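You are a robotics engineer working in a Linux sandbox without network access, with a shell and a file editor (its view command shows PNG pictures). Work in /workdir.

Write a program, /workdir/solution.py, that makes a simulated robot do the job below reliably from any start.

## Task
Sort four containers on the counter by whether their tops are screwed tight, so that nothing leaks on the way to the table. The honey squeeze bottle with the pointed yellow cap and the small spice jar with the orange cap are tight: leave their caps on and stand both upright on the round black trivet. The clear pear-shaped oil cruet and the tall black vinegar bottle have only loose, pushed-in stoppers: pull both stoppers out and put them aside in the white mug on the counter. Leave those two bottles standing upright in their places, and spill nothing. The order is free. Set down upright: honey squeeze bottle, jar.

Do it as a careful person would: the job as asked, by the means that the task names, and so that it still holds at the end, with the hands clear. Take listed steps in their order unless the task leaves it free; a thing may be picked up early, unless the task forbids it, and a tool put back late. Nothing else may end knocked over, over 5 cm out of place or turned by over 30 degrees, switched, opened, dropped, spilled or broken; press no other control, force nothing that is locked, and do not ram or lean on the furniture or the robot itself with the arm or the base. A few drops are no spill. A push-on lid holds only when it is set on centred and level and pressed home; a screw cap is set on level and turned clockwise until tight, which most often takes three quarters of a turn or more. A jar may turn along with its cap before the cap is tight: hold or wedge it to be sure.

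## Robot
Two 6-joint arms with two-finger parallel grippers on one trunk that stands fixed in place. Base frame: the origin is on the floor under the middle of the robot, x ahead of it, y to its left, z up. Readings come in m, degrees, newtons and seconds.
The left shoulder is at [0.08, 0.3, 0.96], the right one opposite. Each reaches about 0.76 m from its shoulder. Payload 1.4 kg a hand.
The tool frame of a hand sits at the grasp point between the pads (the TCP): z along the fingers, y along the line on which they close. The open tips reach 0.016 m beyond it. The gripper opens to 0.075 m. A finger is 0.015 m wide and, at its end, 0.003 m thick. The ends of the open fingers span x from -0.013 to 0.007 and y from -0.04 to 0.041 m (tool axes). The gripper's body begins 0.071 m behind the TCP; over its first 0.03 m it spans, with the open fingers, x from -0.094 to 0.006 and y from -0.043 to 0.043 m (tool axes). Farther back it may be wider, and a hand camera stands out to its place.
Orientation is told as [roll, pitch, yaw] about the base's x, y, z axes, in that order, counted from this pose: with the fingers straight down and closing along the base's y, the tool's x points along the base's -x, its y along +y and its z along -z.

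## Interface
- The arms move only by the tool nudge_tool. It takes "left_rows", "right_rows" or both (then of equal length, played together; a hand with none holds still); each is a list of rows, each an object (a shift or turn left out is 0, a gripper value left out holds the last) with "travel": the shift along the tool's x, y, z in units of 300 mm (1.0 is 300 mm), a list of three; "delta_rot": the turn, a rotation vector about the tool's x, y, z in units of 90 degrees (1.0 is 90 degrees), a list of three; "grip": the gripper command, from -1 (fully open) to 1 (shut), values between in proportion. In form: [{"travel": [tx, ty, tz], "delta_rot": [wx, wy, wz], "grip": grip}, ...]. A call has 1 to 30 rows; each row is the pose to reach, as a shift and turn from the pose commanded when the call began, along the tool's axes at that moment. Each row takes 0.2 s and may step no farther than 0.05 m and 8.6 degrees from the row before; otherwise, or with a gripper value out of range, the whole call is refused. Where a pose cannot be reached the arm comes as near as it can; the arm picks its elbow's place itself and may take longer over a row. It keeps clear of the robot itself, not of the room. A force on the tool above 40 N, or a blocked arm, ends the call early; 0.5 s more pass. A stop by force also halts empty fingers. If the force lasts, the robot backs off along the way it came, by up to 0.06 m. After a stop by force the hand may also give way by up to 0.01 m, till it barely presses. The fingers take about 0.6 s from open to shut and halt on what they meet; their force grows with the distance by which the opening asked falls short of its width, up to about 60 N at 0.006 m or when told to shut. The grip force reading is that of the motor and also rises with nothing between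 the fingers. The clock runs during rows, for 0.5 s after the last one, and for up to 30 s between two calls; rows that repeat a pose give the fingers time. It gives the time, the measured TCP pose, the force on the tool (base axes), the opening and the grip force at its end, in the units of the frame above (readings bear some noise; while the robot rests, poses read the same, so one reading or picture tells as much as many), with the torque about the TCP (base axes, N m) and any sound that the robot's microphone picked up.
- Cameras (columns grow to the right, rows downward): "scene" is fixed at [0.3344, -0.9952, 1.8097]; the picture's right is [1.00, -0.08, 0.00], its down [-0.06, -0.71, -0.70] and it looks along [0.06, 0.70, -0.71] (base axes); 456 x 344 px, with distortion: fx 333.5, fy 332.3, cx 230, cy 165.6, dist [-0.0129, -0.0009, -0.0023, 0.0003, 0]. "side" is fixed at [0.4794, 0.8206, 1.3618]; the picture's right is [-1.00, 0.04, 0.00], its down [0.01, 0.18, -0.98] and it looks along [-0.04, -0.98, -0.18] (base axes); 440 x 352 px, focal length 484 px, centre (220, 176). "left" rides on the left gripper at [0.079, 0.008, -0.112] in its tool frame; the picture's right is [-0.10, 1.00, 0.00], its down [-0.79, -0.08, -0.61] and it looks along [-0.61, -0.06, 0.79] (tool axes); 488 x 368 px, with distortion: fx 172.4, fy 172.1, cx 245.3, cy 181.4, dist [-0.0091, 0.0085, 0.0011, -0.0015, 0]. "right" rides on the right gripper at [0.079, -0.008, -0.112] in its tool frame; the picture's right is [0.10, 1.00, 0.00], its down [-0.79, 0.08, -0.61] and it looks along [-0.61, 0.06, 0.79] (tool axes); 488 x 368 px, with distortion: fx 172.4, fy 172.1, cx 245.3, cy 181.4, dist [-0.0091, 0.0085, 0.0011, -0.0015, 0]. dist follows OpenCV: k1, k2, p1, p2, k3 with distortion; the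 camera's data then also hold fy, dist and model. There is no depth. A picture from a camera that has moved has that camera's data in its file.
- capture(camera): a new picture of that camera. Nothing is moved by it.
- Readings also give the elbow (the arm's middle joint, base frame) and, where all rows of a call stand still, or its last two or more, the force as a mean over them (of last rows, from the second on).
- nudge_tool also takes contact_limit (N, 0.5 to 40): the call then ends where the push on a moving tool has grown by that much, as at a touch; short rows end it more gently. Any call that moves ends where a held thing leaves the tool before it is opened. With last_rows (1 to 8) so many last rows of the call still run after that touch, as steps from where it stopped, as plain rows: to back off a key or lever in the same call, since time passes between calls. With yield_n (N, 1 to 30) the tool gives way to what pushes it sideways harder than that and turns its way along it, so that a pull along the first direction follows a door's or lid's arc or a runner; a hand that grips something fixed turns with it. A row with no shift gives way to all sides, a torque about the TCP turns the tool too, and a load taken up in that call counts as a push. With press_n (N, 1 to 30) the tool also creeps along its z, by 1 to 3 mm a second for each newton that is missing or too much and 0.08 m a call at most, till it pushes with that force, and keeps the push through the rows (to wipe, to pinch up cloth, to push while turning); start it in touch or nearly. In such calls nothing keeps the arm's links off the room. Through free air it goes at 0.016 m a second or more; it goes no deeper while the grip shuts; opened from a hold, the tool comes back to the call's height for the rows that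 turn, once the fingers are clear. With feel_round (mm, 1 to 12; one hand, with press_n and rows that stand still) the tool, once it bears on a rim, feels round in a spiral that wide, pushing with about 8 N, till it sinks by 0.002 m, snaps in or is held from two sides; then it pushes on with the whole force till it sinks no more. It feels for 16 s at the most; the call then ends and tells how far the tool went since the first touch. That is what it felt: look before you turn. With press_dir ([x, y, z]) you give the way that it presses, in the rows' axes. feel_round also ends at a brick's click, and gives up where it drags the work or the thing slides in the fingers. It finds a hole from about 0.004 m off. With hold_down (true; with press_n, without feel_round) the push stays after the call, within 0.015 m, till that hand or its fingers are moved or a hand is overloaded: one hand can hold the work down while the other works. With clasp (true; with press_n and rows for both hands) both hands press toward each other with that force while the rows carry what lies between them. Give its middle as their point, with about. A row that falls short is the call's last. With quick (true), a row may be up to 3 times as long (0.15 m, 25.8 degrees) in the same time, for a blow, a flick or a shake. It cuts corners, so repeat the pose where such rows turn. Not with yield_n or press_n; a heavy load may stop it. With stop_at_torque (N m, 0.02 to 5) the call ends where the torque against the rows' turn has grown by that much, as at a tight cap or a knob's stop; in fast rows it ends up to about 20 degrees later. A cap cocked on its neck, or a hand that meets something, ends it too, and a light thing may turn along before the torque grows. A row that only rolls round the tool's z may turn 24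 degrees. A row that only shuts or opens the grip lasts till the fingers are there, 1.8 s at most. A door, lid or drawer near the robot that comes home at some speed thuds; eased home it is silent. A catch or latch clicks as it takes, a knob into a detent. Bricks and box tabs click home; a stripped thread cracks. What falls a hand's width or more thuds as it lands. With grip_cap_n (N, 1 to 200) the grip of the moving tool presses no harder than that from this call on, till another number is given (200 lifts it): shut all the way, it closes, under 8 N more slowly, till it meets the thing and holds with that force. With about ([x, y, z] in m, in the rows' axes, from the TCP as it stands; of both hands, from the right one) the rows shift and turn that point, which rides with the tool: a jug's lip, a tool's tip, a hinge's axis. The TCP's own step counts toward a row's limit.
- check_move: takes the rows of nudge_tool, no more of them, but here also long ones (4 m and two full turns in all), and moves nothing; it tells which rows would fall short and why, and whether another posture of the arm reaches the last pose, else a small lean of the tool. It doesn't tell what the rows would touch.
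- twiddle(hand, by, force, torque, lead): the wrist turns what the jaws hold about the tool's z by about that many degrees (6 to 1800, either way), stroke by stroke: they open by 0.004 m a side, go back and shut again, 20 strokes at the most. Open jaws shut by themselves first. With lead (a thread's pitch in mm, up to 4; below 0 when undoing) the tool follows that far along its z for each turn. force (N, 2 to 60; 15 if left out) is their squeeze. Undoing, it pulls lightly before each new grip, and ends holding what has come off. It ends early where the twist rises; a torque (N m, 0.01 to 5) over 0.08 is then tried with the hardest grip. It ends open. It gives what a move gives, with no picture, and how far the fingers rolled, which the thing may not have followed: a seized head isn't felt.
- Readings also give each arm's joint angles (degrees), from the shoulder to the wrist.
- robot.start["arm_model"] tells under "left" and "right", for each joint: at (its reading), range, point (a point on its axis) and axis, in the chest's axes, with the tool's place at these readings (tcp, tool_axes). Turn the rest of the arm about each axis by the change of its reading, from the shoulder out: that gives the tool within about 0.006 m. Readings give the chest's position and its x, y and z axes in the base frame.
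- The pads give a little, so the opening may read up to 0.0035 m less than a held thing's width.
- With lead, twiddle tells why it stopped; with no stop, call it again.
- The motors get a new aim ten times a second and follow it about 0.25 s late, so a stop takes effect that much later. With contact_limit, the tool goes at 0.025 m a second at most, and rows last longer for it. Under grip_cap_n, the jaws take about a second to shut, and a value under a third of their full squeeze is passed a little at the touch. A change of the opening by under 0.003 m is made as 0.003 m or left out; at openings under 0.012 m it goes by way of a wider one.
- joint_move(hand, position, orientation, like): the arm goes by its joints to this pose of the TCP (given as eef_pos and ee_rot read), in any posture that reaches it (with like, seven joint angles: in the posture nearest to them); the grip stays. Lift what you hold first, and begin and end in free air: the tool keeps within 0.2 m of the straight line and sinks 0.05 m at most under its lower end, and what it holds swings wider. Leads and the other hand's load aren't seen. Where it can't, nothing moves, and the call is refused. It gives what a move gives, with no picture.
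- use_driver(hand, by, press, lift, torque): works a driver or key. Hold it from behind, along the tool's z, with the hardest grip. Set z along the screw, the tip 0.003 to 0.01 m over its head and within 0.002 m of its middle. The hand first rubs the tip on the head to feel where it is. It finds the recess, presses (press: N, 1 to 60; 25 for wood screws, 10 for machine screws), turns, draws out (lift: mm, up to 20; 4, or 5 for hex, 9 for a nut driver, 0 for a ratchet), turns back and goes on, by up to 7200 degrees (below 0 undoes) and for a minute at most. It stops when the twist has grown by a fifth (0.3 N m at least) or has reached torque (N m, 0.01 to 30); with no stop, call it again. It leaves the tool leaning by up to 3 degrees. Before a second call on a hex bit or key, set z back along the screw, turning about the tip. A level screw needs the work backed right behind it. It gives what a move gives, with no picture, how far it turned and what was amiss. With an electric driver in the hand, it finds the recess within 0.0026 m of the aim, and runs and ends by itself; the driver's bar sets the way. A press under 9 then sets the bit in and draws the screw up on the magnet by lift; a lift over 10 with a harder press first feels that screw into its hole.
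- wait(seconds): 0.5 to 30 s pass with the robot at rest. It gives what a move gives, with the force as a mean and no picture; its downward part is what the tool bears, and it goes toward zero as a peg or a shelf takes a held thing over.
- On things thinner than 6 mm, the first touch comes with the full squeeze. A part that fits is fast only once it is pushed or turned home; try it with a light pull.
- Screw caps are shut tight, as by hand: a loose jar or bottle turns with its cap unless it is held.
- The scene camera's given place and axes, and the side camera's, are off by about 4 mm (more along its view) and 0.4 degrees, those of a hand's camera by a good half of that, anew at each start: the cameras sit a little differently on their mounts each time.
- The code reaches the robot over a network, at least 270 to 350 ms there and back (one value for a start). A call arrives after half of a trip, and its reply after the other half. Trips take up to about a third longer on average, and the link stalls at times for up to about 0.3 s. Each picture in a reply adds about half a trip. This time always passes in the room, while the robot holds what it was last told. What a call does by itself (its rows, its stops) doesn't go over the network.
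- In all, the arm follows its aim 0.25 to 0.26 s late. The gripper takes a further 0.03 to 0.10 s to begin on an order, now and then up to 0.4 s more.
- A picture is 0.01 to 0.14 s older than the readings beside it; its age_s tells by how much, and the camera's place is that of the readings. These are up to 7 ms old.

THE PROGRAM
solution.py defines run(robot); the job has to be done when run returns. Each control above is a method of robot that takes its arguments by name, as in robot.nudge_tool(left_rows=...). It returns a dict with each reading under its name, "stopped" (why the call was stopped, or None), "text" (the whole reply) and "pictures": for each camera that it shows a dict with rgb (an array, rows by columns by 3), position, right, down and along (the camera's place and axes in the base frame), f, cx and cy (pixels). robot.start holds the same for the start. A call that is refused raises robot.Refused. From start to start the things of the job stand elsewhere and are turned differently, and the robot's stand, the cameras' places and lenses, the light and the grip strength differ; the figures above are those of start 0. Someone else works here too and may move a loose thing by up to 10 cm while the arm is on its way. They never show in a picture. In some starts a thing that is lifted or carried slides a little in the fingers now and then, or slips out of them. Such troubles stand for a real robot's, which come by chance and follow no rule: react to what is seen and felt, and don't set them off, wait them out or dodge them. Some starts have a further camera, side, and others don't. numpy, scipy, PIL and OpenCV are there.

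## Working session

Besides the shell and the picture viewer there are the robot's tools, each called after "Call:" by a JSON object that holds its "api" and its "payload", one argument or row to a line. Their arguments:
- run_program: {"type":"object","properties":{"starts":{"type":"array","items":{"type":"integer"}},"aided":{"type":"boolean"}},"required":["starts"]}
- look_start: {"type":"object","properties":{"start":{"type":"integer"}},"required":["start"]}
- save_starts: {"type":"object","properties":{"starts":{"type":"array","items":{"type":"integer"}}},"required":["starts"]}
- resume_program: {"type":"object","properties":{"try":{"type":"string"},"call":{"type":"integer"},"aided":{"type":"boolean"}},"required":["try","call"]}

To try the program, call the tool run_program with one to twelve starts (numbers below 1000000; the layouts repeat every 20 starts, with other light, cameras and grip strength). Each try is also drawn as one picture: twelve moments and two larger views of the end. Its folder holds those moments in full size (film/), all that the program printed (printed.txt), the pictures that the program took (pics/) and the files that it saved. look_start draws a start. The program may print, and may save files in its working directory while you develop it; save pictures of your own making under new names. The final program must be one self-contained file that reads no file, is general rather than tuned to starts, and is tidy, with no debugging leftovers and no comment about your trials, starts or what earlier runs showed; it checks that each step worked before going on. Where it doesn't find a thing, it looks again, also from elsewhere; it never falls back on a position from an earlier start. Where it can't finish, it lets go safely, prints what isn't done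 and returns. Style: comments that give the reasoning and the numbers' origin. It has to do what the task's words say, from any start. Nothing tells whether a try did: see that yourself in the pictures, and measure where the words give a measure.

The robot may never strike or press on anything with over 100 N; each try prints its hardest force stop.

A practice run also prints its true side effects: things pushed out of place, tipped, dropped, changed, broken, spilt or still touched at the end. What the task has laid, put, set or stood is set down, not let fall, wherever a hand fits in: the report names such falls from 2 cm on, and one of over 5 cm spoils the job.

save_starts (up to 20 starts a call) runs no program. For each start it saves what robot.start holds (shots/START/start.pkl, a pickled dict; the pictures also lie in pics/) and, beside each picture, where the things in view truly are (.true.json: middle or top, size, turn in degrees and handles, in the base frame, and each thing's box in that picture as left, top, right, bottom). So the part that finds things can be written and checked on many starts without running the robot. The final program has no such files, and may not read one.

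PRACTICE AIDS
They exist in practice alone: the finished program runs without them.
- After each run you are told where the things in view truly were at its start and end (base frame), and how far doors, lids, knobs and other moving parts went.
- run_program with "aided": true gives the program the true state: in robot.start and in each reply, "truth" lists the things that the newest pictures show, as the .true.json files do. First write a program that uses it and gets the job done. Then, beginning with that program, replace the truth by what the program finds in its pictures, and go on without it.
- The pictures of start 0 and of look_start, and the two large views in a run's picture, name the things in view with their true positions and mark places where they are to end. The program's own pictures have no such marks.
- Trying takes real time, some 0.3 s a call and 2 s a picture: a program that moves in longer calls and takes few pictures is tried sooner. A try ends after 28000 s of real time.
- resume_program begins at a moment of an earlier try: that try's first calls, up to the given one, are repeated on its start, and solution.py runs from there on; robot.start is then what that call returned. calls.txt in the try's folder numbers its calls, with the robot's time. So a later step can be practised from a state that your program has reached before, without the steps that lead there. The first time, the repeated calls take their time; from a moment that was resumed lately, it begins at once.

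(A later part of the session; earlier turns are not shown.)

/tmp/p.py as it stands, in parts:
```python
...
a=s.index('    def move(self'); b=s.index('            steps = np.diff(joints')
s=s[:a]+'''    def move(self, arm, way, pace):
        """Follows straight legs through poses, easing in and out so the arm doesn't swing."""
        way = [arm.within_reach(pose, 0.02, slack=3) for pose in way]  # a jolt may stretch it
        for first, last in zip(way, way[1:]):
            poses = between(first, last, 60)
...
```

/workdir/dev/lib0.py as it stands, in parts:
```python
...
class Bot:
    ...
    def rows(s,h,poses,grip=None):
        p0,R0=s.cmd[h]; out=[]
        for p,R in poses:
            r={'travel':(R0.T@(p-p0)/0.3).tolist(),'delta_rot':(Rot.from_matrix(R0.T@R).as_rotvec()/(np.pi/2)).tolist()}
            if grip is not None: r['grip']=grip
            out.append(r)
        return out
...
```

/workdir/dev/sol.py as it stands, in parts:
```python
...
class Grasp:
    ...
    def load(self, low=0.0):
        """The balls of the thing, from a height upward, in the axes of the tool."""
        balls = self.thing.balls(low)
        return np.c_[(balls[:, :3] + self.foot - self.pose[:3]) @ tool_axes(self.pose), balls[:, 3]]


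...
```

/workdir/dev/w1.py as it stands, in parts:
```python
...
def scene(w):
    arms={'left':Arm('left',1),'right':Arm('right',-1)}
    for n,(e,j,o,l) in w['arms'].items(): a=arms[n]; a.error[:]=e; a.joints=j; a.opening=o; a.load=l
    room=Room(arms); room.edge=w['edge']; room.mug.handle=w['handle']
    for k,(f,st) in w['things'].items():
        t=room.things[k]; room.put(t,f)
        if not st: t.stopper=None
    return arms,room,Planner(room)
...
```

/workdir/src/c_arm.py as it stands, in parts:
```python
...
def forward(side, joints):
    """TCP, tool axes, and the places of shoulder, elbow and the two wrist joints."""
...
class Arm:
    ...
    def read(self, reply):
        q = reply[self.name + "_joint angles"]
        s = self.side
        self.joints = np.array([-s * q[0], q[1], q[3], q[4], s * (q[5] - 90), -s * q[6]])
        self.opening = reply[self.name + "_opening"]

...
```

```bash
cd /workdir; cat src/f_plan.py
```

```text
# -------------------------------------------------------------------------- planning

AROUND_STOPPER, BESIDE_COLLAR = 0.06, 0.036  # openings: to come at a stopper; to let it go
# A loaded hand hangs up to 12 mm lower than it is told. It lifts just enough for that, so
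# that a thing that slips out stays upright. The trivet's rim is passed higher, in case the
# thing has slid by a centimetre, but still less than 5 cm above the worktop.
LIFT, LIFT_ON_TRIVET = 0.016, 0.030
LOW_WAY = 0.012  # a carry that rises no more than this above its lift keeps to that, too
AMPLE = 0.025  # more clearance than this gains nothing: the places are good to about 5 mm
TIGHT = 0.005
# A graze from the side only nudges a thing, but a hand that catches its top drags it over.
# So ways pass higher over things, by as much as a moving hand may sag.
HEADROOM = 0.015
POSE_SCALE = np.array([1, 1, 1, 0.004, 0.004])  # a degree counts as much as 4 mm
# Ways to come at a thing: from how far back and how far up. From 0.08 m back the open
# fingertips are still 3 cm short of it, and the camera sees it between them. Even the
# lowest way slopes down, as a camera that is pushed along the worktop would jam there.
APPROACHES = ((0.08, 0.012), (0.08, 0.04), (0.05, 0.07))
HARDEST_PULL = 32  # push fits hold up to about 25 N; the arm's friction takes some more


@dataclass
class Grasp:
    arm: Arm
    thing: Thing
    foot: np.ndarray  # of the thing
    hold: tuple
    pose: np.ndarray
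    before: np.ndarray  # the pose from which the hand comes in a straight line
    merit: float  # the clearance, less something for an awkward posture

    def at(self, foot):
        """The same grasp of a thing that stands a little elsewhere."""
        return replace(self, foot=foot, pose=shifted(self.pose, foot - self.foot),
                       before=shifted(self.before, foot - self.foot))

    def load(self, low=0.0):
        """The balls of the thing, from a height upward, in the axes of the tool."""
        balls = self.thing.balls(low)
        return np.c_[(balls[:, :3] + self.foot - self.pose[:3]) @ tool_axes(self.pose), balls[:, 3]]


def worth(plan):
    return min(grasp.merit for grasp in plan) if plan else -1.0


def rise(way):
    return np.ptp(way[:, 2])


def shifted(pose, shift):
    return pose + shift @ np.eye(3, 5)


def between(first, last, count):
    share = np.linspace(0, 1, count)[:, None]
    return first[..., None, :] * (1 - share) + last[..., None, :] * share


def box_distance(*gaps):
    """Distance to a block that is open to all other sides, from the gaps to its faces."""
    gaps = np.array(gaps)
    return np.sqrt((np.maximum(gaps, 0) ** 2).sum(0)) + np.minimum(gaps.max(0), 0)


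def arm_distance(balls, others):
    """From each ball to the nearest of the others."""
    gaps, nearest = cKDTree(others[:, :3]).query(balls[..., :3], 3, distance_upper_bound=0.14)
    return (gaps - np.r_[others[:, 3], 0][nearest]).min(-1) - balls[..., 3]


class Planner:
    """Chooses grasps and ways that keep clear of everything known."""

    def __init__(self, room):
        self.room = room
        self.random = np.random.default_rng(0)

    def other(self, arm):
        return next(a for a in self.room.arms.values() if a is not arm)

    def free_arms(self):
        return [arm for arm in self.room.arms.values() if arm.holds is None]

    def clearance(self, arm, joints, opening, load=None, without=(), target=None, alone=False,
                  raised=0.0):
        """The least gap between an arm and its surroundings, for each posture.

        The target is a thing that the fingers are meant to come close to. Things in
        `without` are taken as gone, and so is the other arm if alone is set. Raised is
        a height by which all tall things are taken to stand higher.
        """
        room = self.room
        reachable = ~np.isnan(joints).any(-1)
        least = np.full(reachable.shape, -1.0)
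        if not reachable.any():
            return least
        balls = np.concatenate(arm.balls(joints[reachable], opening, load), -2)
        x, _, z, radius = np.moveaxis(balls, -1, 0)
        # Heights are known better than places, so flat tops may be passed more closely.
        gap = 2 * box_distance(room.edge - x, z - COUNTER) - radius
        # From the worktop's edge, the dishes begin at 0.28 m, the appliances behind them at
        # 0.34 m, and the microwave's shelf, 0.38 m above the worktop, at 0.24 m.
        back = max([room.edge + 0.28] + [t.foot[0] + t.radius + 0.02 for t in room.standing()])
        gap = np.minimum(gap, box_distance(back - x, z - COUNTER - 0.06))
        gap = np.minimum(gap, back + 0.06 - x)
        gap = np.minimum(gap, box_distance(room.edge + 0.24 - x, COUNTER + 0.38 - z))
        for thing in room.standing(but=without):
            flat = thing.height < 0.03
            distance = np.min([thing.distance(balls[..., :3] - foot - (0 if flat else raised) * UP)
                               for foot in (thing.foot, *thing.former)], 0)
            if flat:
                distance = 2 * distance - radius
            gap = np.minimum(gap, distance + 0.012 * (thing is target))
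        gap -= radius
        if not alone:
            other = self.other(arm)
            others = np.vstack(other.balls(other.joints, other.opening, other.load))
            gap = np.minimum(gap, arm_distance(balls, others) - 0.012)  # the robot's own margin
        least[reachable] = gap.min(-1)
        return least

    @staticmethod
    def awkwardness(joints):
        """A price, in metres of clearance, for a nearly straight elbow and a twisted wrist."""
        return MM * (0.4 * np.maximum(45 - joints[..., 2], 0) + 0.03 * abs(joints[..., 4])
                     + 0.3 * np.maximum(joints[..., 3] - 75, 0))

    def grasps(self, arm, thing, foot, holds, opening=None, approaches=APPROACHES):
        """The ways in which an arm can take a thing that stands at foot, the best first.

        Holds are rows of (height, depth, pitch, price). Without approaches the hand
        is taken to hold the thing already.
        """
        opening = opening or thing.loose_opening
        bearing = np.degrees(np.arctan2(foot[1] - 0.3 * arm.side, foot[0] - 0.06))
        which, yaw = grid(np.arange(len(holds)), bearing + span(-60, 60, 7.5)).T
        holds = np.array(holds)[which.astype(int)]
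        height, depth, pitch, price = holds.T
        ahead = turn(2, yaw)[..., 0]
        poses = np.c_[foot + depth[:, None] * ahead + height[:, None] * UP, yaw, pitch]
        scene = {"target": thing} if approaches else {"without": [thing]}
        with self.room.supposing(thing, foot):
            joints = arm.solve(poses)
            gap = self.clearance(arm, joints, opening, alone=True, **scene)
            price = price + self.awkwardness(joints)
            order = np.argsort(price - np.minimum(gap, AMPLE))
            order = order[gap[order] > TIGHT][:120]
            back, up = np.array(approaches or [(0, 0)]).T[..., None, None]
            before = shifted(poses[order], up * UP - back * ahead[order])
            way = arm.solve(between(poses[order], before, 5)[..., 1:, :])
            gaps = self.clearance(arm, way, opening, alone=True, **scene).min(-1)
        merits = np.minimum(np.minimum(gaps, gap[order]), AMPLE) - price[order] - 0.03 * up[..., 0]
        merits[gaps < TIGHT] = -1
        found = [Grasp(arm, thing, foot, tuple(holds[i]), poses[i], before[k, n], merits[k, n])
                 for n, (i, k) in enumerate(zip(order, merits.argmax(0))) if merits[k, n] > -1]
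        return sorted(found, key=lambda grasp: -grasp.merit)

    def picks(self, arm, thing, count):
        """The best grasp for each of the best few holds of a thing."""
        picks = {}
        for pick in self.grasps(arm, thing, thing.foot, thing.holds):
            picks.setdefault(pick.hold, pick)
        return dict(list(picks.items())[:count])

    def free_spots(self, thing, near):
        """Places on the bare front of the worktop, the nearest first."""
        room = self.room
        spots = grid(room.edge + span(0.055, 0.23, 0.025), span(-0.35, 0.35, 0.025), [COUNTER])
        # Only between the things is the worktop known to be bare: the stove lies beside it.
        sides = [t.foot[1] for t in room.standing()]
        spots = spots[(spots[:, 1] > min(sides)) & (spots[:, 1] < max(sides))]
        for other in room.standing(but=[thing]):
            for foot in [other.foot] + ([] if other.place is None else [other.place]):
                spots = spots[other.distance(spots - foot + min(0.06, other.height) * UP)
                              > thing.radius + 0.025]
        return spots[np.argsort(norm(spots - near))]

    def carries(self, thing, spots):
        """Pairs of a grasp and a way to set the thing down with it, the best first.

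        Spots are pairs of a foot and a price. A hand keeps its pitch from one to the
        other, so the thing stays upright; it may turn, as the things are round.
        """
        pairs = []
        for arm in self.free_arms():
            picks = self.picks(arm, thing, 8)
            for foot, price in spots if picks else ():
                puts = self.grasps(arm, thing, foot, list(picks))
                for put in {put.hold: put for put in reversed(puts)}.values():
                    merits = picks[put.hold].merit, put.merit
                    pairs.append((min(merits) + 0.3 * max(merits) - price, picks[put.hold], put))
        return [pair[1:] for pair in sorted(pairs, key=lambda pair: -pair[0])]

    def carry_route(self, pick, put, tries=1):
        """The way of a lifted thing, just clear of the worktop and of where it is put; or None.

        The search is random, so where it gives a high way, more tries may give a lower one.
        """
        height = max(pick.foot[2], put.foot[2])
        height += LIFT_ON_TRIVET if height > COUNTER + 0.01 else LIFT
        start, goal = (shifted(g.pose, (height - g.foot[2]) * UP) for g in (pick, put))
        start = pick.arm.within_reach(start, 0.02)  # the higher it lifts, the shorter its reach
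        ways = []
        for _ in range(tries):
            way = self.route(pick.arm, start, goal, pick.thing.width(pick.hold[0]), pick.load(),
                             upright=True, without=[pick.thing])
            if way is not None:
                ways.append(way)
                if rise(way) < LOW_WAY:
                    break
        return min(ways, key=rise, default=None)

    def first_with_route(self, plans):
        """The first of some plans whose carry has a low way, or else the best with any way."""
        high = []
        for pick, put, *rest in plans[:2] + plans[2::4][:5]:
            way = put.pose[None] if pick is put else self.carry_route(pick, put)
            if way is not None:
                if rise(way) < LOW_WAY:
                    return pick, put, *rest
                # What slips up there has far to fall, so this counts as a tight plan.
                high.append((pick, replace(put, merit=put.merit - 0.4 * rise(way)), *rest))
        return max(high, key=worth, default=None)

    def after(self, plan, sequel):
        """What a function would give once a pick and a put have been carried out."""
        with self.room.supposing(plan[0].thing, plan[1].foot):
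            return sequel()

    def detours(self, thing, near):
        """Picks and puts that bring a thing to free spots, the nearest first."""
        spots = self.free_spots(thing, near)
        for spot in np.vstack([spots[:24:3], spots[24::8][:6]]):
            plan = self.first_with_route(self.carries(thing, [(spot, 0)]))
            if plan:
                yield plan

    def shifting(self, bottle, helps):
        """A pick and a put that bring a bottle to a free spot where that helps; or None."""
        plans = self.detours(bottle, bottle.foot)
        return next((plan for plan in plans if self.after(plan, helps)), None)

    def clearing(self, thing, helps):
        """A pick and a put that take a bottle out of a thing's way, if that helps; or None."""
        for bottle in sorted(self.room.bottles, key=lambda b: norm(b.foot - thing.foot)):
            with self.room.supposing(bottle, None):
                in_the_way = bottle is not thing and helps()
            plan = in_the_way and self.shifting(bottle, helps)
            if plan:
                return plan
        return None

    def delivery(self, thing):
        """A pick and a put that bring a thing to the trivet; or None."""
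        return self.first_with_route(self.carries(thing, self.trivet_spots(thing)))

    def advance(self, thing):
        """A delivery, or a move to a spot from where there is a better one; or None."""
        plan = self.delivery(thing)
        if worth(plan) > 0:
            return plan
        relays = []
        for relay in self.detours(thing, 0.7 * thing.foot + 0.3 * self.room.trivet.foot):
            now, then = worth(relay), worth(self.after(relay, partial(self.delivery, thing)))
            if min(now, then) > worth(plan) + 0.005:
                relays.append((now + then, relay))
                if now > 0 and then > 0.008:  # both are easy, so there is no need to look on
                    break
        return max(relays, key=lambda relay: relay[0])[1] if relays else plan

    def making_room(self, thing):
        """A new delivery of the other tight thing, if this one can then follow; or None."""
        plan = self.delivery(self.room.partner(thing))
        return plan if plan and self.after(plan, partial(self.advance, thing)) else None

    def homecoming(self, bottle):
        """A pick and a put that bring a bottle back to its place, turned as it was; or None."""
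        pairs = []
        for arm in self.free_arms():
            puts = self.grasps(arm, bottle, bottle.place, bottle.holds)
            for pick in self.grasps(arm, bottle, bottle.foot, bottle.holds):
                for put in puts:
                    off = abs(bottle.turned + put.pose[3] - pick.pose[3])
                    if put.hold == pick.hold and off < 22:
                        pairs.append((min(pick.merit, put.merit) - 0.0005 * off, pick, put))
        pairs.sort(key=lambda pair: -pair[0])
        return self.first_with_route([pair[1:] for pair in pairs])

    def refuge(self, grasp, spots):
        """A put at the first of the spots to which a hand can bring what it holds; or None."""
        for foot in spots:
            for put in self.grasps(grasp.arm, grasp.thing, foot, [grasp.hold])[:2]:
                if self.carry_route(grasp, put) is not None:
                    return put
        return None

    def trivet_spots(self, thing):
        """35 mm from the middle, two things stand well apart and well inside the rim.

        The first goes to the far side. Farther round than a right angle from there, it
        would leave the hand next to no room for the second.
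        """
        trivet = self.room.trivet
        first = not self.room.on_trivet(self.room.partner(thing))
        outward = trivet.foot - [0.06, -0.3, 0]
        spots = []
        for angle in span(-150, 180, 30):
            offset = turn(2, angle) @ np.r_[outward[:2], 0] * 0.035 / norm(outward[:2])
            foot = trivet.foot + offset + trivet.height * UP
            gap = min(norm(other.foot[:2] - foot[:2]) - other.radius - thing.radius
                      for other in self.room.standing(but=[thing, trivet]))
            if gap > 0.012:
                spots.append((foot, first * 0.01 * (angle / 90) ** 2 + max(0.03 - gap, 0)))
        return spots

    def pulls(self, holder, bottle, spot):
        """Grasps of the other hand at a bottle's stopper, with room to spring up."""
        puller, collar = self.other(holder), bottle.stopper.body[0].profile
        # The pads' middles lie 3 mm above the TCP. At this height an arm reaches farthest
        # with its fingers pointing a little up, but then its camera sees less of the bottle.
        holds = grid([collar[:, 1].mean() - 0.003], [0.005], span(-16, 16, 8), [0])
        holds[:, 3] = 0.0003 * np.maximum(-holds[:, 2], 0)
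        grasps = self.grasps(puller, bottle, spot, holds, AROUND_STOPPER, APPROACHES[:2])
        if not grasps:
            return []
        # When the stopper gives, the soft arm jumps to where it was told to be.
        joints = puller.solve(np.array([grasp.pose for grasp in grasps]))
        jump = between(joints, puller.braced(joints, HARDEST_PULL), 8)
        load = grasps[0].load(collar[0, 1])
        gaps = self.clearance(puller, jump, 0.027, load, [bottle], alone=True).min(1)
        fit = (gaps > 0.010) & (jump[:, -1, 2] > 18) & (jump[:, -1, 3] > JOINT_LOW[3])
        return [grasp for grasp, good in zip(grasps, fit) if good]

    def team(self, holds, pulls):
        """Of these grasps of the two hands, the pair that goes together best."""
        best = None
        if holds and pulls:
            puller = pulls[0].arm
            ways = puller.solve(np.array([between(p.pose, p.before, 3) for p in pulls]))
            balls = np.concatenate(puller.balls(ways, AROUND_STOPPER), -2)
            for hold in holds:
                others = np.vstack(hold.arm.balls(hold.arm.solve(hold.pose), 0.05))
                for pull, gap in zip(pulls, arm_distance(balls, others).min((1, 2))):
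                    # Hands at less than a right angle hide the stopper from the camera.
                    apart = abs(pull.pose[3] - hold.pose[3])
                    merit = min(gap, pull.merit, hold.merit) - 0.0001 * max(90 - apart, 0)
                    if gap > 0.010 and (best is None or merit > best[0]):
                        best = merit, hold, pull
        return best

    def uncorking(self, bottle):
        """A plan of (pick, hold, pull) for a bottle's stopper; or None.

        Where only one arm reaches a bottle, it brings the bottle to a spot that both
        reach: pick is its grasp at the bottle's place, hold the same grasp at the spot.
        """
        plans = []
        holders = [arm for arm in self.free_arms()
                   if self.other(arm).holds is None and len(self.releases(self.other(arm)))]
        for holder in holders:
            grasps = self.grasps(holder, bottle, bottle.foot, bottle.holds)
            here = self.team(grasps[:40], self.pulls(holder, bottle, bottle.foot))
            if here:
                plans.append((here[0], here[1], here[1], here[2]))
        for holder in holders:
            picks = self.picks(holder, bottle, 4)
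            for spot in self.free_spots(bottle, bottle.foot) if picks else ():
                price = 0.008 + 0.04 * norm(spot - bottle.foot)
                better = [plan for plan in plans if plan[0] > AMPLE - 0.005 - price]
                if len(better) > 8 or any(plan[1] is plan[2] for plan in better):
                    break
                pulls = self.pulls(holder, bottle, spot)
                holds = pulls and self.grasps(holder, bottle, spot, list(picks), 0.05, ())
                there = self.team(holds[:20], pulls)
                if there:
                    pick = picks[there[1].hold]
                    plans.append((min(there[0], pick.merit) - price, pick, there[1], there[2]))
        plans.sort(key=lambda plan: -plan[0])
        return self.first_with_route([plan[1:] for plan in plans])

    def releases(self, arm, alone=True):
        """Poses that hold a stopper in the mug's mouth, which is too narrow for the hand."""
        mug = self.room.mug
        bearing = np.degrees(np.arctan2(mug.foot[1] - 0.3 * arm.side, mug.foot[0] - 0.06))
        height, pitch, yaw = grid(span(0.005, 0.045, 0.005), span(5, 45, 10),
                                  bearing + span(-60, 60, 15)).T
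        poses = np.c_[mug.foot + (mug.height + height[:, None]) * UP, yaw, pitch]
        if arm.load is not None:  # the collar gives way to a spout that leans
            poses[:, :2] -= 0.35 * (tool_axes(poses) @ arm.load[:, :3].mean(0))[:, :2]
        joints = arm.solve(between(poses, shifted(poses, 0.04 * UP), 3))
        gap = self.clearance(arm, joints, BESIDE_COLLAR, arm.load, target=mug, alone=alone).min(1)
        merit = np.minimum(gap, AMPLE) - 1.1 * height - self.awkwardness(joints[:, 0])
        order = np.argsort(-merit)
        return poses[order[gap[order] > 0.015]]

    def layings(self, arm):
        """Steep poses that hold a stopper a centimetre over a bare spot of the worktop."""
        spots = self.free_spots(arm.holds, arm.pose()[:3])
        bearing = np.degrees(np.arctan2(spots[:, 1] - 0.3 * arm.side, spots[:, 0] - 0.06))
        poses = np.c_[spots + 0.025 * UP, bearing, np.full(len(spots), 60)]
        return poses[self.clearance(arm, arm.solve(poses), BESIDE_COLLAR, arm.load) > 0.010]

    def route(self, arm, start, goal, opening, load=None, upright=False, **scene):
        """Poses from start to goal with straight, free ways between them; or None.

        The cheapest way is sought through a cloud of poses, and then straightened. With
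        upright the pitch is kept and height is dear, so what slips hasn't far to fall.
        """
        def gaps(poses):
            joints = arm.solve(poses)
            return np.array([self.clearance(arm, joints, opening, load, raised=raised, **scene)
                             for raised in (0, HEADROOM)])

        ends = np.array([start, goal])
        end_gaps = gaps(ends) - 0.002

        def toll(poses):  # the price of a metre of way
            gap = gaps(poses)
            price = 1 + (np.maximum(AMPLE - gap.min(0), 0) / 0.007) ** 2
            if load is not None:
                price += np.maximum(self.room.edge + 0.03 - poses[:, 0], 0) / 0.01
                price += upright * np.maximum(poses[:, 2] - ends[:, 2].max(), 0) / 0.01
            # Near an end that is tight itself, it is enough that the gap widens.
            away = norm((poses[:, None] - ends) * POSE_SCALE)
            needed = np.minimum(0.008, (end_gaps[:, None] + 0.1 * away).min(-1))
            return np.where((gap > needed).all(0), price, np.inf)

        def fare(a, b):
            length = norm((a - b) * POSE_SCALE)
            return 0.03 + length * toll(between(a, b, int(length / 0.012) + 3)).mean()

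        if end_gaps.min() < -0.5:
            return None
        if fare(start, goal) < 0.04 + 1.3 * norm((start - goal) * POSE_SCALE):
            return ends
        low = ends.min(0) - [0.17, 0.10, 0.2 if upright else 0, 30, 0]
        high = ends.max(0) + [0.07, 0.10, 0.14, 30, 0 if upright else 10]
        cloud = self.random.uniform(low, high, (4000, 5))
        near_ends = np.repeat(ends, 300, 0) + (cloud[:600] - cloud[600:1200]) * 0.25
        steps = grid([0, 0.03, 0.06, 0.10], [0, 0.03, 0.06, 0.10])[1:]
        backed_off = [shifted(end, up * UP - back * turn(2, end[3])[:, 0])
                      for end in ends for back, up in steps]
        nodes = np.vstack([ends, backed_off, near_ends, cloud])
        nodes[2:, 2] = np.maximum(nodes[2:, 2], ends[:, 2].min())
        tolls = toll(nodes)
        nodes, tolls = nodes[tolls < np.inf], tolls[tolls < np.inf]
        scaled = nodes * POSE_SCALE
        lengths, near = cKDTree(scaled).query(scaled, min(21, len(nodes)))
        a, b = np.repeat(np.arange(len(nodes)), near.shape[1]), near.ravel()
        graph = csr_matrix((lengths.ravel() * (tolls[a] + tolls[b]) / 2 + 0.003, (a, b)))
        graph = graph.maximum(graph.T)
        fares = {}
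        for _ in range(150):
            total, came_from = dijkstra(graph, indices=0, return_predecessors=True)
            if np.isinf(total[1]):
                break
            way = [1]
            while way[0]:
                way.insert(0, came_from[way[0]])
            for a, b in zip(way, way[1:]):
                if (a, b) not in fares:
                    fares[a, b] = fare(nodes[a], nodes[b])
                    if np.isinf(fares[a, b]):
                        graph[a, b] = graph[b, a] = np.inf
            if all(fares[leg] < np.inf for leg in zip(way, way[1:])):
                best = [(0, [start])]
                for node in nodes[way[1:]]:
                    best.append(min(((cost + fare(poses[-1], node), poses + [node])
                                     for cost, poses in best), key=lambda way: way[0]))
                return np.array(best[-1][1])
        return None
```

```bash
cd /workdir; cat dev/t18.py; python dev/t18.py 032_start97 left "range(150,166)"; ls runs | tail -12
```

```text
import sys,pickle; sys.path.insert(0,'dev')
from w1 import *
r=sys.argv[1]; L=pickle.load(open(f'runs/{r}/log.pkl','rb')); W=pickle.load(open(f'runs/{r}/ways.pkl','rb'))
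name=sys.argv[2]
for i in eval(sys.argv[3]):
    w=[w for w in W if w['call']<=i][-1]; arms,room,P=scene(w); a=arms[name]; k,kw,rep=L[i]
    if k!='nudge_tool': continue
    a.read(rep); tcp,ax,_=a.place(a.joints); rows=kw.get(name+'_rows',[])
    print(i,len(rows),'t%.1f'%rep['time'],'q',a.joints.round(1),'pose',(a.pose()*[1e3,1e3,1e3,1,1]).round(1),'cam %.1f'%(((tcp+ax@[0.086,0,-0.124])[2]-COUNTER)*1000),'F',rep[name+'_contact_force'],'clr %.0f'%(P.clearance(a,a.joints[None],a.opening,without=[room.things['jar'],room.things['honey']])[0]*1000),(rep['stopped'] or '')[:30])
150 19 t355.4 q [-26.   67.2  26.2  -1.3  19.4  -3.9] pose [ 759.7   23.5 1034.8   -6.5    5.4] cam 30.8 F [-11.4, 5.9, -1.4] clr 28 
151 5 t357.3 q [-26.   67.9  26.6  -1.1  19.4  -3.8] pose [ 760.2   23.5 1021.9   -6.5    6.6] cam 20.7 F [2.6, -2.2, 0.9] clr 7 
152 5 t359.1 q [-25.8  68.9  25.7   0.   18.9  -3.8] pose [ 761.1   24.5 1012.4   -6.7    7.8] cam 13.9 F [11.0, -5.4, 0.9] clr -6 
153 5 t361.3 q [-25.8  67.6  25.   -0.7  19.2  -3.7] pose [ 760.9   25.4 1037.3   -6.6    5.2] cam 32.9 F [-0.9, 0.9, -0.6] clr 27 
154 5 t363.3 q [-26.   66.9  27.6  -1.8  19.3  -3.6] pose [ 759.4   23.7 1028.9   -6.6    5.9] cam 26.2 F [11.7, -5.9, 0.1] clr 18 
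158 5 t368.5 q [-26.1  66.7  25.2  -0.7  19.3  -3.6] pose [ 758.2   22.7 1046.9   -6.8    4.5] cam 41.0 F [-8.4, 4.4, -1.8] clr 31 
159 5 t370.3 q [-26.2  68.7  24.8   1.2  19.7  -3.7] pose [ 758.3   22.6 1017.8   -6.3    7.8] cam 19.4 F [-28.5, 13.5, -5.3] clr 5 
160 5 t371.7 q [-26.1  70.6  23.7   2.   19.6  -3.7] pose [759.4  23.1 999.2  -6.2   9.4] cam 4.6 F [11.9, -5.1, 0.2] clr -25 stopped in row 3 (left hand): 
161 6 t375.0 q [-27.1  54.2  47.5  -5.6  20.6  -5.5] pose [ 727.6   26.3 1035.    -6.2    9.1] cam 39.7 F [11.5, -4.8, 3.1] clr 45 
162 6 t377.0 q [-30.   34.4  76.2 -13.6  23.4  -6.4] pose [ 656.1   34.3 1057.2   -6.2    9.7] cam 63.4 F [9.5, -4.7, 0.9] clr 40 
163 9 t379.7 q [-34.1   3.8 114.2 -16.3  30.5 -10.1] pose [ 519.2   92.1 1057.6   -2.6   13.1] cam 72.0 F [3.3, -2.0, 0.7] clr 35 
164 19 t384.4 q [  1.6 -29.8  90.2  70.8  -1.7  -0.9] pose [ 286.7  302.3 1160.9   -0.6   44.8] cam 257.4 F [-0.8, -0.9, -2.1] clr 161 
030_start58
030_start71
030_start77
030_start97
031_start77
032_start117
032_start137
032_start157
032_start57
032_start77
032_start91
032_start97
```

```bash
cd /workdir; cat dev/t19.py; cat dev/tail.py | head -80; python - <<'E'
import sys,pickle; sys.path.insert(0,'dev')
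from w1 import *
for r,rng in (('032_start97',range(149,162)),('032_start157',range(196,210)),('032_start157',range(250,262))):
    L=pickle.load(open(f'runs/{r}/log.pkl','rb')); W=pickle.load(open(f'runs/{r}/ways.pkl','rb'))
    print(r)
    for i in rng:
        w=[w for w in W if w['call']<=i][-1]; arms,room,P=scene(w); a=arms['left']; k,kw,rep=L[i]
        if k!='nudge_tool': continue
        a.read(rep); tcp,ax,_=forward(1,a.joints); rows=kw.get('left_rows',[])
        if not rows or 'travel' not in rows[-1]: print(i,'grip/other'); continue
        print(i,len(rows),'cmd shift',(ax@np.array(rows[-1]['travel'])*300).round(1),'rot',(np.array(rows[-1]['delta_rot'])*90).round(1),'q',a.joints.round(1),'read',(np.array(rep['left_eef_pos'])*1e3).round(1),'F',rep['left_contact_force'],(rep['stopped'] or '')[:30])
E
```

```text
"""Commanded joints (from the rows) against measured ones."""
import sys,pickle; sys.path.insert(0,'dev')
from sol import *
np.set_printoptions(precision=1,suppress=True,linewidth=190)
def cmds(f,name):
    L=pickle.load(open(f,'rb')); a=Arm(name,1 if name=='left' else -1); a.read(L[0][2]); p,R,_=forward(a.side,a.joints)
    for i,(k,kw,rep) in enumerate(L):
        if k!='nudge_tool' or name+'_rows' not in kw: continue
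        rows=kw[name+'_rows']; q0=a.joints; a.read(rep)
        P=np.array([p+R@np.array(r.get('travel',[0,0,0]))*0.3 for r in rows]); RR=np.array([R@from_vector(np.array(r.get('delta_rot',[0,0,0.]))*90) for r in rows])
        Q=inverse(a.side,np.vstack([p,P]),np.concatenate([R[None],RR])); p,R=P[-1],RR[-1]
        yield i,Q,q0,a.joints,rep
        if rep['stopped'] or 'out of reach' in rep['text']: p,R,_=forward(a.side,a.joints)
if __name__=='__main__':
    S=eval(sys.argv[3])
    for i,Q,q0,q,rep in cmds(f'runs/{sys.argv[1]}/log.pkl',sys.argv[2]):
        if i in S:
            print(i,'t%.1f'%rep['time'],'told',Q[-1,1:4],'meas-told',(q-Q[-1])[1:4],'dz %.0f'%((forward(1,q)[0]-forward(1,Q[-1])[0])[2]*1000),'elbow rows',Q[:,2],(rep['stopped'] or '')[:20])


# ---- dev only
import pickle as _pk, time as _tm, traceback as _tb
_NAME=dict(mug='white mug',jar='turmeric jar',honey='honey bottle',vinegar='balsamic vinegar bottle',trivet='trivet',cruet='olive oil cruet')
_LOG=[]; _TXT=[]
def _note(*a): _TXT.append(' '.join(str(x) for x in a))
class _Proxy:
    def __init__(s,r): s._r=r; s.start=r.start; s.Refused=r.Refused; _LOG.append(('start',{},r.start))
    def __getattr__(s,k):
        f=getattr(s._r,k)
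        def g(**kw):
            r=f(**kw); _LOG.append((k,kw,r))
            ex=[l for l in r['text'].split('\n') if l and not l.startswith(('left_','right_','chest','time','left joints','right joints','taken'))]
            if ex: _note('  !!',len(_LOG)-1,ex)
            return r
        return g
def _trace(cls,name,after=None):
    f=getattr(cls,name)
    def g(self,*a,**k):
        d=[getattr(x,'name',None) or (f'{x.arm.name[0]} h{x.hold[0]*1000:.0f} y{x.pose[3]:.0f} p{x.pose[4]:.0f} m{x.merit*1000:.0f}' if isinstance(x,Grasp) else '') for x in a]
        if not after: _note(f'[{len(_LOG)-1}] {name}',*d)
        r=f(self,*a,**k)
        if after: after(self,r,*a)
        return r
    setattr(cls,name,g)
def _truth(n):
    T={}
    for _,_,r in _LOG[-n:]:
        for t in r.get('truth',[]) or []:
            if 'centre' in t: T[t['name']]=t
    return T
def _foot(T,k):
    t=T.get(_NAME[k])
    if not t: return None
    p=np.array([*t['centre'][:2],t['foot_top_z'][0]])
    if k=='mug': p[:2]+=0.017*np.array([np.cos(np.radians(t['yaw'])),np.sin(np.radians(t['yaw']))])
    return p
def _errs(room,n):
    T=_truth(n); out=[]
    for k,t in room.things.items():
        p=_foot(T,k)
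        if t.foot is None: out.append(k+' ?')
        elif p is not None: out.append(f"{k[:3]} {np.round((t.foot-p)*1000).astype(int).tolist()}"+(f" TILT{T[_NAME[k]]['tilt']}" if T[_NAME[k]]['tilt'] else ''))
    return ' '.join(out).replace(', ',',')
def _a_look(s,r,*a): _note(f'   look[{len(_LOG)-1}]',[t.name for t in r[1]] or '',_errs(s.room,len(r[0])))
def _a_locate(s,r,v,t,f,p=None): _note('   locate',t.name,None if r is None else np.round((r-f)*1000,1))
def _a_move(s,r,arm,way,pace): _note(f'   move[{len(_LOG)-1}]',arm.name[0],len(way)-1,np.round(way[-1][:3],3),np.round(way[-1][3:]),'miss',np.round((arm.pose()-way[-1])*[1e3,1e3,1e3,1,1],1),f'w{arm.weight:.2f} o{arm.opening*1000:.1f}')
def _a_settle(s,r,arm,pose): _note(f'   settle[{len(_LOG)-1}]',np.round((arm.pose()-pose)*[1e3,1e3,1e3,1,1],1))
def _a_grip(s,r,arm,o,f=None): _note(f'   grip[{len(_LOG)-1}]',arm.name[0],o,f,'->',arm.opening)
def _a_survey(s,r): _note('survey',_errs(s.room,8),'edge',round(s.room.edge,3),'handle',s.room.mug.handle,(_truth(8).get('white mug',{}).get('yaw',0)+180)%360)
for _n in [n for n in vars(Job) if n in ('take','carry','let_go','deliver','pull','stow','release','free_hand','uncork','recover','put_back','lay_aside','stand_down','raise_up','set_aside')]: _trace(Job,_n)
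_trace(Job,'survey',_a_survey); _trace(Lookout,'look',_a_look); _trace(Lookout,'locate',_a_locate)
_trace(Driver,'move',_a_move); _trace(Driver,'settle',_a_settle); _trace(Driver,'grip',_a_grip)
_WAYS=[]; _route=Planner.route
def _route2(s,arm,start,goal,opening,load=None,upright=False,**scene):
    w=_route(s,arm,start,goal,opening,load,upright,**scene); s._last=(w,opening,load,scene); return w
Planner.route=_route2
_jinit=Job.__init__
def _jinit2(s,robot):
    _jinit(s,robot); mv=s.driver.move
    def move(arm,way,pace):
        if s.room.edge is not None and len(s.room.standing())==6:
            _WAYS.append(dict(call=len(_LOG)-1,arm=arm.name,way=np.array(way),pace=pace,load=arm.load,holds=arm.holds and arm.holds.name,
                arms={a.name:(a.error.copy(),a.joints,a.opening,a.load) for a in s.arms},edge=s.room.edge,handle=s.room.mug.handle,
                things={k:(t.foot.copy(),t.stopper is not None) for k,t in s.room.things.items()}))
            _pk.dump(_WAYS,open('ways.pkl','wb'))
        return mv(arm,way,pace)
    s.driver.move=move
Job.__init__=_jinit2
_MOVER=0
if _MOVER:
    _rng=np.random.default_rng(); _moved=set()
    def _mover(name):
        f=getattr(Job,name)
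        def g(s,thing):
            if name not in _moved:
                _moved.add(name); old=thing.foot.copy(); P=s.planner; sp=P.free_spots(thing,old); d=norm(sp-old)
                sp=sp[(d>0.04)&(d<0.10)&(sp[:,0]>old[0]-0.045)]
                for spot in _rng.permutation(sp)[:8]:
032_start97
149 3 cmd shift [-0.7  1.5 -3.2] rot [-0. -0.  0.] q [-29.   39.5  74.6 -21.4  22.5  -4.3] read [ 669.2   32.  1064. ] F [0.7, 0.2, 1.4] 
150 19 cmd shift [ 80.2 -10.1  -6.5] rot [-0.1 -0.1 -0.1] q [-26.   67.2  26.2  -1.3  19.4  -3.9] read [ 749.6   21.9 1055.5] F [-11.4, 5.9, -1.4] 
151 5 cmd shift [ 0.6  0.6 -5.5] rot [0.  0.6 0.4] q [-26.   67.9  26.6  -1.1  19.4  -3.8] read [ 750.1   21.6 1042.5] F [2.6, -2.2, 0.9] 
152 5 cmd shift [-0.   0.8  7.5] rot [ 0.1 -0.6 -0.2] q [-25.8  68.9  25.7   0.   18.9  -3.8] read [ 751.1   22.2 1033.4] F [11.0, -5.4, 0.9] 
153 5 cmd shift [-2.   0.5 17. ] rot [-0.1 -1.8 -0.5] q [-25.8  67.6  25.   -0.7  19.2  -3.7] read [ 750.8   23.6 1057.7] F [-0.9, 0.9, -0.6] 
154 5 cmd shift [-0.6 -1.3 -8. ] rot [0.  0.8 0.2] q [-26.   66.9  27.6  -1.8  19.3  -3.6] read [ 749.3   21.9 1049.7] F [11.7, -5.9, 0.1] 
158 5 cmd shift [-0.6 -2.3  2.5] rot [-0.   0.  -0.2] q [-26.1  66.7  25.2  -0.7  19.3  -3.6] read [ 747.8   21.2 1067. ] F [-8.4, 4.4, -1.8] 
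159 5 cmd shift [  0.3  -1.4 -15.6] rot [-0.2  1.4  0.3] q [-26.2  68.7  24.8   1.2  19.7  -3.7] read [ 748.8   20.2 1038. ] F [-28.5, 13.5, -5.3] 
160 5 cmd shift [ 0.6 -1.2 13.9] rot [ 0.3 -1.9 -0.8] q [-26.1  70.6  23.7   2.   19.6  -3.7] read [ 750.5   20.4 1020.1] F [11.9, -5.1, 0.2] stopped in row 3 (left hand): 
161 6 cmd shift [-32.8   1.8  21.6] rot [-0.2  0.9 -1.8] q [-27.1  54.2  47.5  -5.6  20.6  -5.5] read [ 718.2   24.9 1054.6] F [11.5, -4.8, 3.1] 
032_start157
198 grip/other
199 19 cmd shift [ 239.  -246.9   97.8] rot [  3.9 -18.1   0.4] q [-31.7  25.5  50.4  40.1  24.6 -15.5] read [ 554.4   63.6 1177.3] F [-0.4, 1.0, 0.2] 
200 11 cmd shift [145.5 -44.1 -57.5] rot [  4.  -21.9   0.8] q [-29.2  39.5  74.6 -21.9  22.2  -4.3] read [ 668.3   28.7 1065.2] F [-5.9, 2.9, -0.6] 
204 3 cmd shift [-2.9  5.   2.1] rot [-0.   0.1  0.1] q [-28.9  39.5  74.7 -21.8  22.   -4.1] read [ 669.3   31.2 1064.7] F [2.7, -2.0, 0.6] 
205 18 cmd shift [ 82.  -11.1 -15.5] rot [-0.1  0.7  0.2] q [-26.   66.7  26.1  -1.1  19.1  -4. ] read [ 748.6   21.8 1061.1] F [-13.6, 5.7, -1.6] 
206 5 cmd shift [-1.1 -0.1 -9.4] rot [0.1 0.6 0.5] q [-26.   67.2  28.4  -2.5  18.8  -3.8] read [ 749.7   19.7 1041.4] F [-9.6, 3.2, -1.8] stopped in row 5 (left hand): 
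207 6 cmd shift [-38.6   0.8  11.1] rot [ 0.5 -0.9 -0.1] q [-27.4  52.3  56.2 -15.6  19.7  -3.7] read [ 714.5   21.6 1044.9] F [8.6, -4.4, 0.8] 
208 12 cmd shift [-164.8    2.3   79.3] rot [-17.    9.3  -3.6] q [-36.8  16.7  90.2   0.9  43.9 -16.7] read [ 546.3   69.3 1096.9] F [4.0, -0.5, 0.6] 
209 20 cmd shift [-143.5  267.   177.7] rot [ 6.9 29.6  7.1] q [  0.8 -28.4  89.4  70.9  -1.   -0.9] read [ 289.2  299.8 1170.2] F [-0.1, -1.4, -3.1] 
032_start157
251 grip/other
252 19 cmd shift [ 275.7 -197.8   88.6] rot [ -4.7 -26.9  -6.2] q [-36.6  16.7  79.9  14.4  40.9 -18.6] read [ 541.1   65.4 1130.7] F [-3.5, 3.7, -2.4] 
253 11 cmd shift [135.2 -74.7 -30.9] rot [ 21.7 -14.6   5. ] q [-25.6  39.4  77.4 -27.2  11.3  -2.2] read [ 678.6   37.9 1065. ] F [-5.5, 3.0, -0.1] 
257 3 cmd shift [-0.7 -3.2  0.6] rot [ 0.1  0.  -0.6] q [-25.7  39.5  77.3 -27.4  11.1  -2.3] read [ 678.6   36.2 1065.3] F [-5.7, 1.6, -0.3] 
258 20 cmd shift [ 78.6 -17.8 -14. ] rot [-0.3  0.8  0.5] q [-24.3  67.6  27.2  -6.3  10.1  -2.2] read [ 757.2   15.7 1061.5] F [-10.6, 4.7, -0.8] 
259 5 cmd shift [ 1.8  1.1 -8.7] rot [0.2 0.9 0.2] q [-24.   69.8  24.7  -4.6   9.6  -2.2] read [ 760.    16.2 1048.7] F [-7.5, 3.3, -0.7] 
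260 5 cmd shift [-1.2 -0.3  5.4] rot [ 0.  -0.4 -0. ] q [-24.1  70.3  23.3  -3.1   9.7  -2.2] read [ 759.4   15.5 1047.5] F [-1.6, 0.1, 0.7] stopped in row 5 (left hand): 
261 6 cmd shift [-31.    6.2  19.3] rot [-0.2  1.3 -0.4] q [-24.6  55.3  48.7 -10.8  10.2  -2.6] read [ 730.5   23.3 1051.2] F [10.8, -2.8, 2.4] 
```

```bash
cd /workdir; python - <<'E'
import sys,pickle; sys.path.insert(0,'dev')
from w1 import *
for r,rng in (('032_start97',range(149,162)),):
    L=pickle.load(open(f'runs/{r}/log.pkl','rb'))
    for i in rng:
        k,kw,rep=L[i]
        print(i,k,rep.get('time'),rep.get('left_eef_pos'),rep.get('left_joint angles'),rep.get('left_contact_force'))
print(L[160][2]['text'])
E
python dev/t19.py 032_start97 left "range(149,162)"; grep -n "settle" runs/032_start*/trace.txt | awk '{print $1,$2,$3,$4,$5,$6,$7,$8}' | head -5; sed -n 80,140p dev/tail.py
```

```text
149 nudge_tool 350.7 [0.6692, 0.032, 1.064] [29.0, 39.5, 0.0, 74.6, -21.4, 112.5, 4.3] [0.7, 0.2, 1.4]
150 nudge_tool 355.4 [0.7496, 0.0219, 1.0555] [26.0, 67.2, 0.0, 26.2, -1.3, 109.4, 3.9] [-11.4, 5.9, -1.4]
151 nudge_tool 357.3 [0.7501, 0.0216, 1.0425] [26.0, 67.9, 0.0, 26.6, -1.1, 109.4, 3.8] [2.6, -2.2, 0.9]
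152 nudge_tool 359.1 [0.7511, 0.0222, 1.0334] [25.8, 68.9, 0.0, 25.7, 0.0, 108.9, 3.8] [11.0, -5.4, 0.9]
153 nudge_tool 361.3 [0.7508, 0.0236, 1.0577] [25.8, 67.6, 0.0, 25.0, -0.7, 109.2, 3.7] [-0.9, 0.9, -0.6]
154 nudge_tool 363.3 [0.7493, 0.0219, 1.0497] [26.0, 66.9, 0.0, 27.6, -1.8, 109.3, 3.6] [11.7, -5.9, 0.1]
155 capture None None None None
156 capture None None None None
157 capture None None None None
158 nudge_tool 368.5 [0.7478, 0.0212, 1.067] [26.1, 66.7, 0.0, 25.2, -0.7, 109.3, 3.6] [-8.4, 4.4, -1.8]
159 nudge_tool 370.3 [0.7488, 0.0202, 1.038] [26.2, 68.7, 0.0, 24.8, 1.2, 109.7, 3.7] [-28.5, 13.5, -5.3]
160 nudge_tool 371.7 [0.7505, 0.0204, 1.0201] [26.1, 70.6, 0.0, 23.7, 2.0, 109.6, 3.7] [11.9, -5.1, 0.2]
161 nudge_tool 375.0 [0.7182, 0.0249, 1.0546] [27.1, 54.2, 0.0, 47.5, -5.6, 110.6, 5.5] [11.5, -4.8, 3.1]
time: 371.7
left_eef_pos: [0.7505, 0.0204, 1.0201]
left_ee_rot: [-15.0, -83.8, 8.7]
left_contact_force: [11.9, -5.1, 0.2]
left_moment: [0.08, 0.24, 0.03]
left_opening: 0.0632
left_grip_force: 0.1
left_joint angles: [26.1, 70.6, 0.0, 23.7, 2.0, 109.6, 3.7]
left_elbow: [0.3013, 0.1813, 1.0482]
right_eef_pos: [0.2906, -0.3041, 1.1627]
right_ee_rot: [-2.5, -44.6, 0.7]
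right_contact_force: [-0.6, -0.3, -0.9]
right_moment: [0.01, -0.02, 0.01]
right_opening: 0.0692
right_grip_force: 0.0
right_joint angles: [0.8, -25.9, 0.0, 88.2, 73.2, 92.6, 0.1]
right_elbow: [-0.0359, -0.3011, 1.1969]
left joints allow a turn about the tool's z of: [10.0, -110.0]
chest position: [-0.0002, 0.0001, 0.9599]
chest axes: [[1.0, 0.0, 0.0], [0.0, 1.0, 0.0], [0.0, 0.0, 1.0]]
stops so far: 1, the hardest at 40 N
stopped in row 3 (left hand): the force on the tool passed its limit at 40 N (the readings are from after the stop); the commanded pose is now the measured one
149 t350.7 told [ 40.1  75.2 -22. ] meas-told [-0.6 -0.6  0.6] dz 9 elbow rows [74.1 75.1 75.2 75.2] 
150 t355.4 told [68.  25.5 -0.4] meas-told [-0.8  0.7 -0.9] dz 8 elbow rows [75.2 73.9 72.8 71.  68.6 65.6 62.1 58.3 54.1 49.9 45.7 41.6 37.7 34.2 31.2 28.8 27.  25.9 25.5 25.5] 
151 t357.3 told [68.5 25.3  0. ] meas-told [-0.6  1.3 -1.1] dz 1 elbow rows [25.5 25.5 25.4 25.4 25.3 25.3] 
152 t359.1 told [68.2 24.7  0.2] meas-told [ 0.7  1.  -0.2] dz -16 elbow rows [25.3 25.2 25.  24.8 24.7 24.7] 
153 t361.3 told [66.9 25.  -0.6] meas-told [ 0.7 -0.  -0.1] dz -8 elbow rows [24.7 24.8 24.9 25.  25.  25. ] 
154 t363.3 told [66.9 26.  -0.8] meas-told [-0.   1.6 -1. ] dz -8 elbow rows [25.  25.2 25.5 25.9 26.  26. ] 
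158 t368.5 told [68.2 23.   1. ] meas-told [-1.5  2.2 -1.7] dz 7 elbow rows [26.  25.6 24.5 23.5 23.  23. ] 
159 t370.3 told [69.6 22.4  1.7] meas-told [-0.9  2.4 -0.5] dz -7 elbow rows [23.  22.9 22.7 22.5 22.4 22.4] 
160 t371.7 told [69.  22.2  0.5] meas-told [1.6 1.5 1.5] dz -39 elbow rows [22.4 22.4 22.3 22.2 22.2 22.2] stopped in row 3 (le
161 t375.0 told [55.1 48.  -5.7] meas-told [-0.9 -0.5  0.1] dz 14 elbow rows [23.7 27.6 33.3 40.2 45.8 48.  48. ] 
runs/032_start117/trace.txt:16: settle[25] [-0.1 0.1 1. 0.2 -0.1] 
runs/032_start117/trace.txt:19: settle[29] [ 0.2 -0.7 1.5 -0.4 0.4]
runs/032_start117/trace.txt:27: settle[38] [ 1.4 -1.4 -0.3 0. -0.1]
runs/032_start117/trace.txt:30: settle[44] [-0.7 0.2 1.1 0. 0. ]
runs/032_start117/trace.txt:45: settle[68] [-1.5 0.3 -1.6 -0.1 0.4] 
                for spot in _rng.permutation(sp)[:8]:
                    plan=P.first_with_route(P.carries(thing,[(spot,0)]))
                    if plan:
                        s.transfer(thing,plan); print('MOVER',thing.name,np.round(thing.foot-old,3))
                        thing.place=None; s.room.put(thing,old); break
            return f(s,thing)
        setattr(Job,name,g)
    _mover('deliver'); _mover('uncork')
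_NOSIDE=0; _NOMUG=0
if _NOSIDE:
    _li=Lookout.__init__
    def _init(s,*a): _li(s,*a); s.fixed=['scene']
    Lookout.__init__=_init
if _NOMUG: Job.way_to_mug=lambda s,arm: None
_run=run
def run(robot):
    import builtins; np.set_printoptions(suppress=True,linewidth=200); pr=builtins.print; t0=_tm.time()
    def both(*a,**k): _note('PRINT',*a); pr(*a,**k)
    builtins.print=both
    try: _run(_Proxy(robot))
    except Exception: _note(_tb.format_exc()); pr(_tb.format_exc()[-700:])
    finally:
        builtins.print=pr
        _note('calls',len(_LOG),'real',round(_tm.time()-t0),'cpu',round(_tm.process_time()))
        open('trace.txt','w').write('\n'.join(_TXT)+'\n'); _pk.dump(_LOG,open('log.pkl','wb'))
```

```bash
cd /workdir; cp solution.py dev/sol032_dev.py; cat > solution.py <<'E'
import numpy as np
from scipy.spatial.transform import Rotation as R
def run(robot):
    def show(tag,r):
        q=r['left_joint angles']; print(tag,r['time'],np.round(np.array(r['left_eef_pos'])*1e3,1),q[1],q[3],q[4],r['left_contact_force'],(r['stopped'] or '')[:40])
    show('start',robot.start)
    def waits(n):
        for i in range(n): show('  wait',robot.wait(seconds=0.5))
    waits(5)
    sh=(1-np.cos(np.pi*np.r_[np.arange(1,5)/4,1]))/2
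    for dx,dz in ((-5,0),(5,0),(-10,0),(0,1.5),(10,0),(0,-3)):
        # tool x is about up
        r=robot.nudge_tool(left_rows=[{'travel':[s*-dx/300*-1,0,s*dz/300]} for s in sh]); show(f'move {dx} {dz}',r); waits(3)
E

```

```text
(no output)
```

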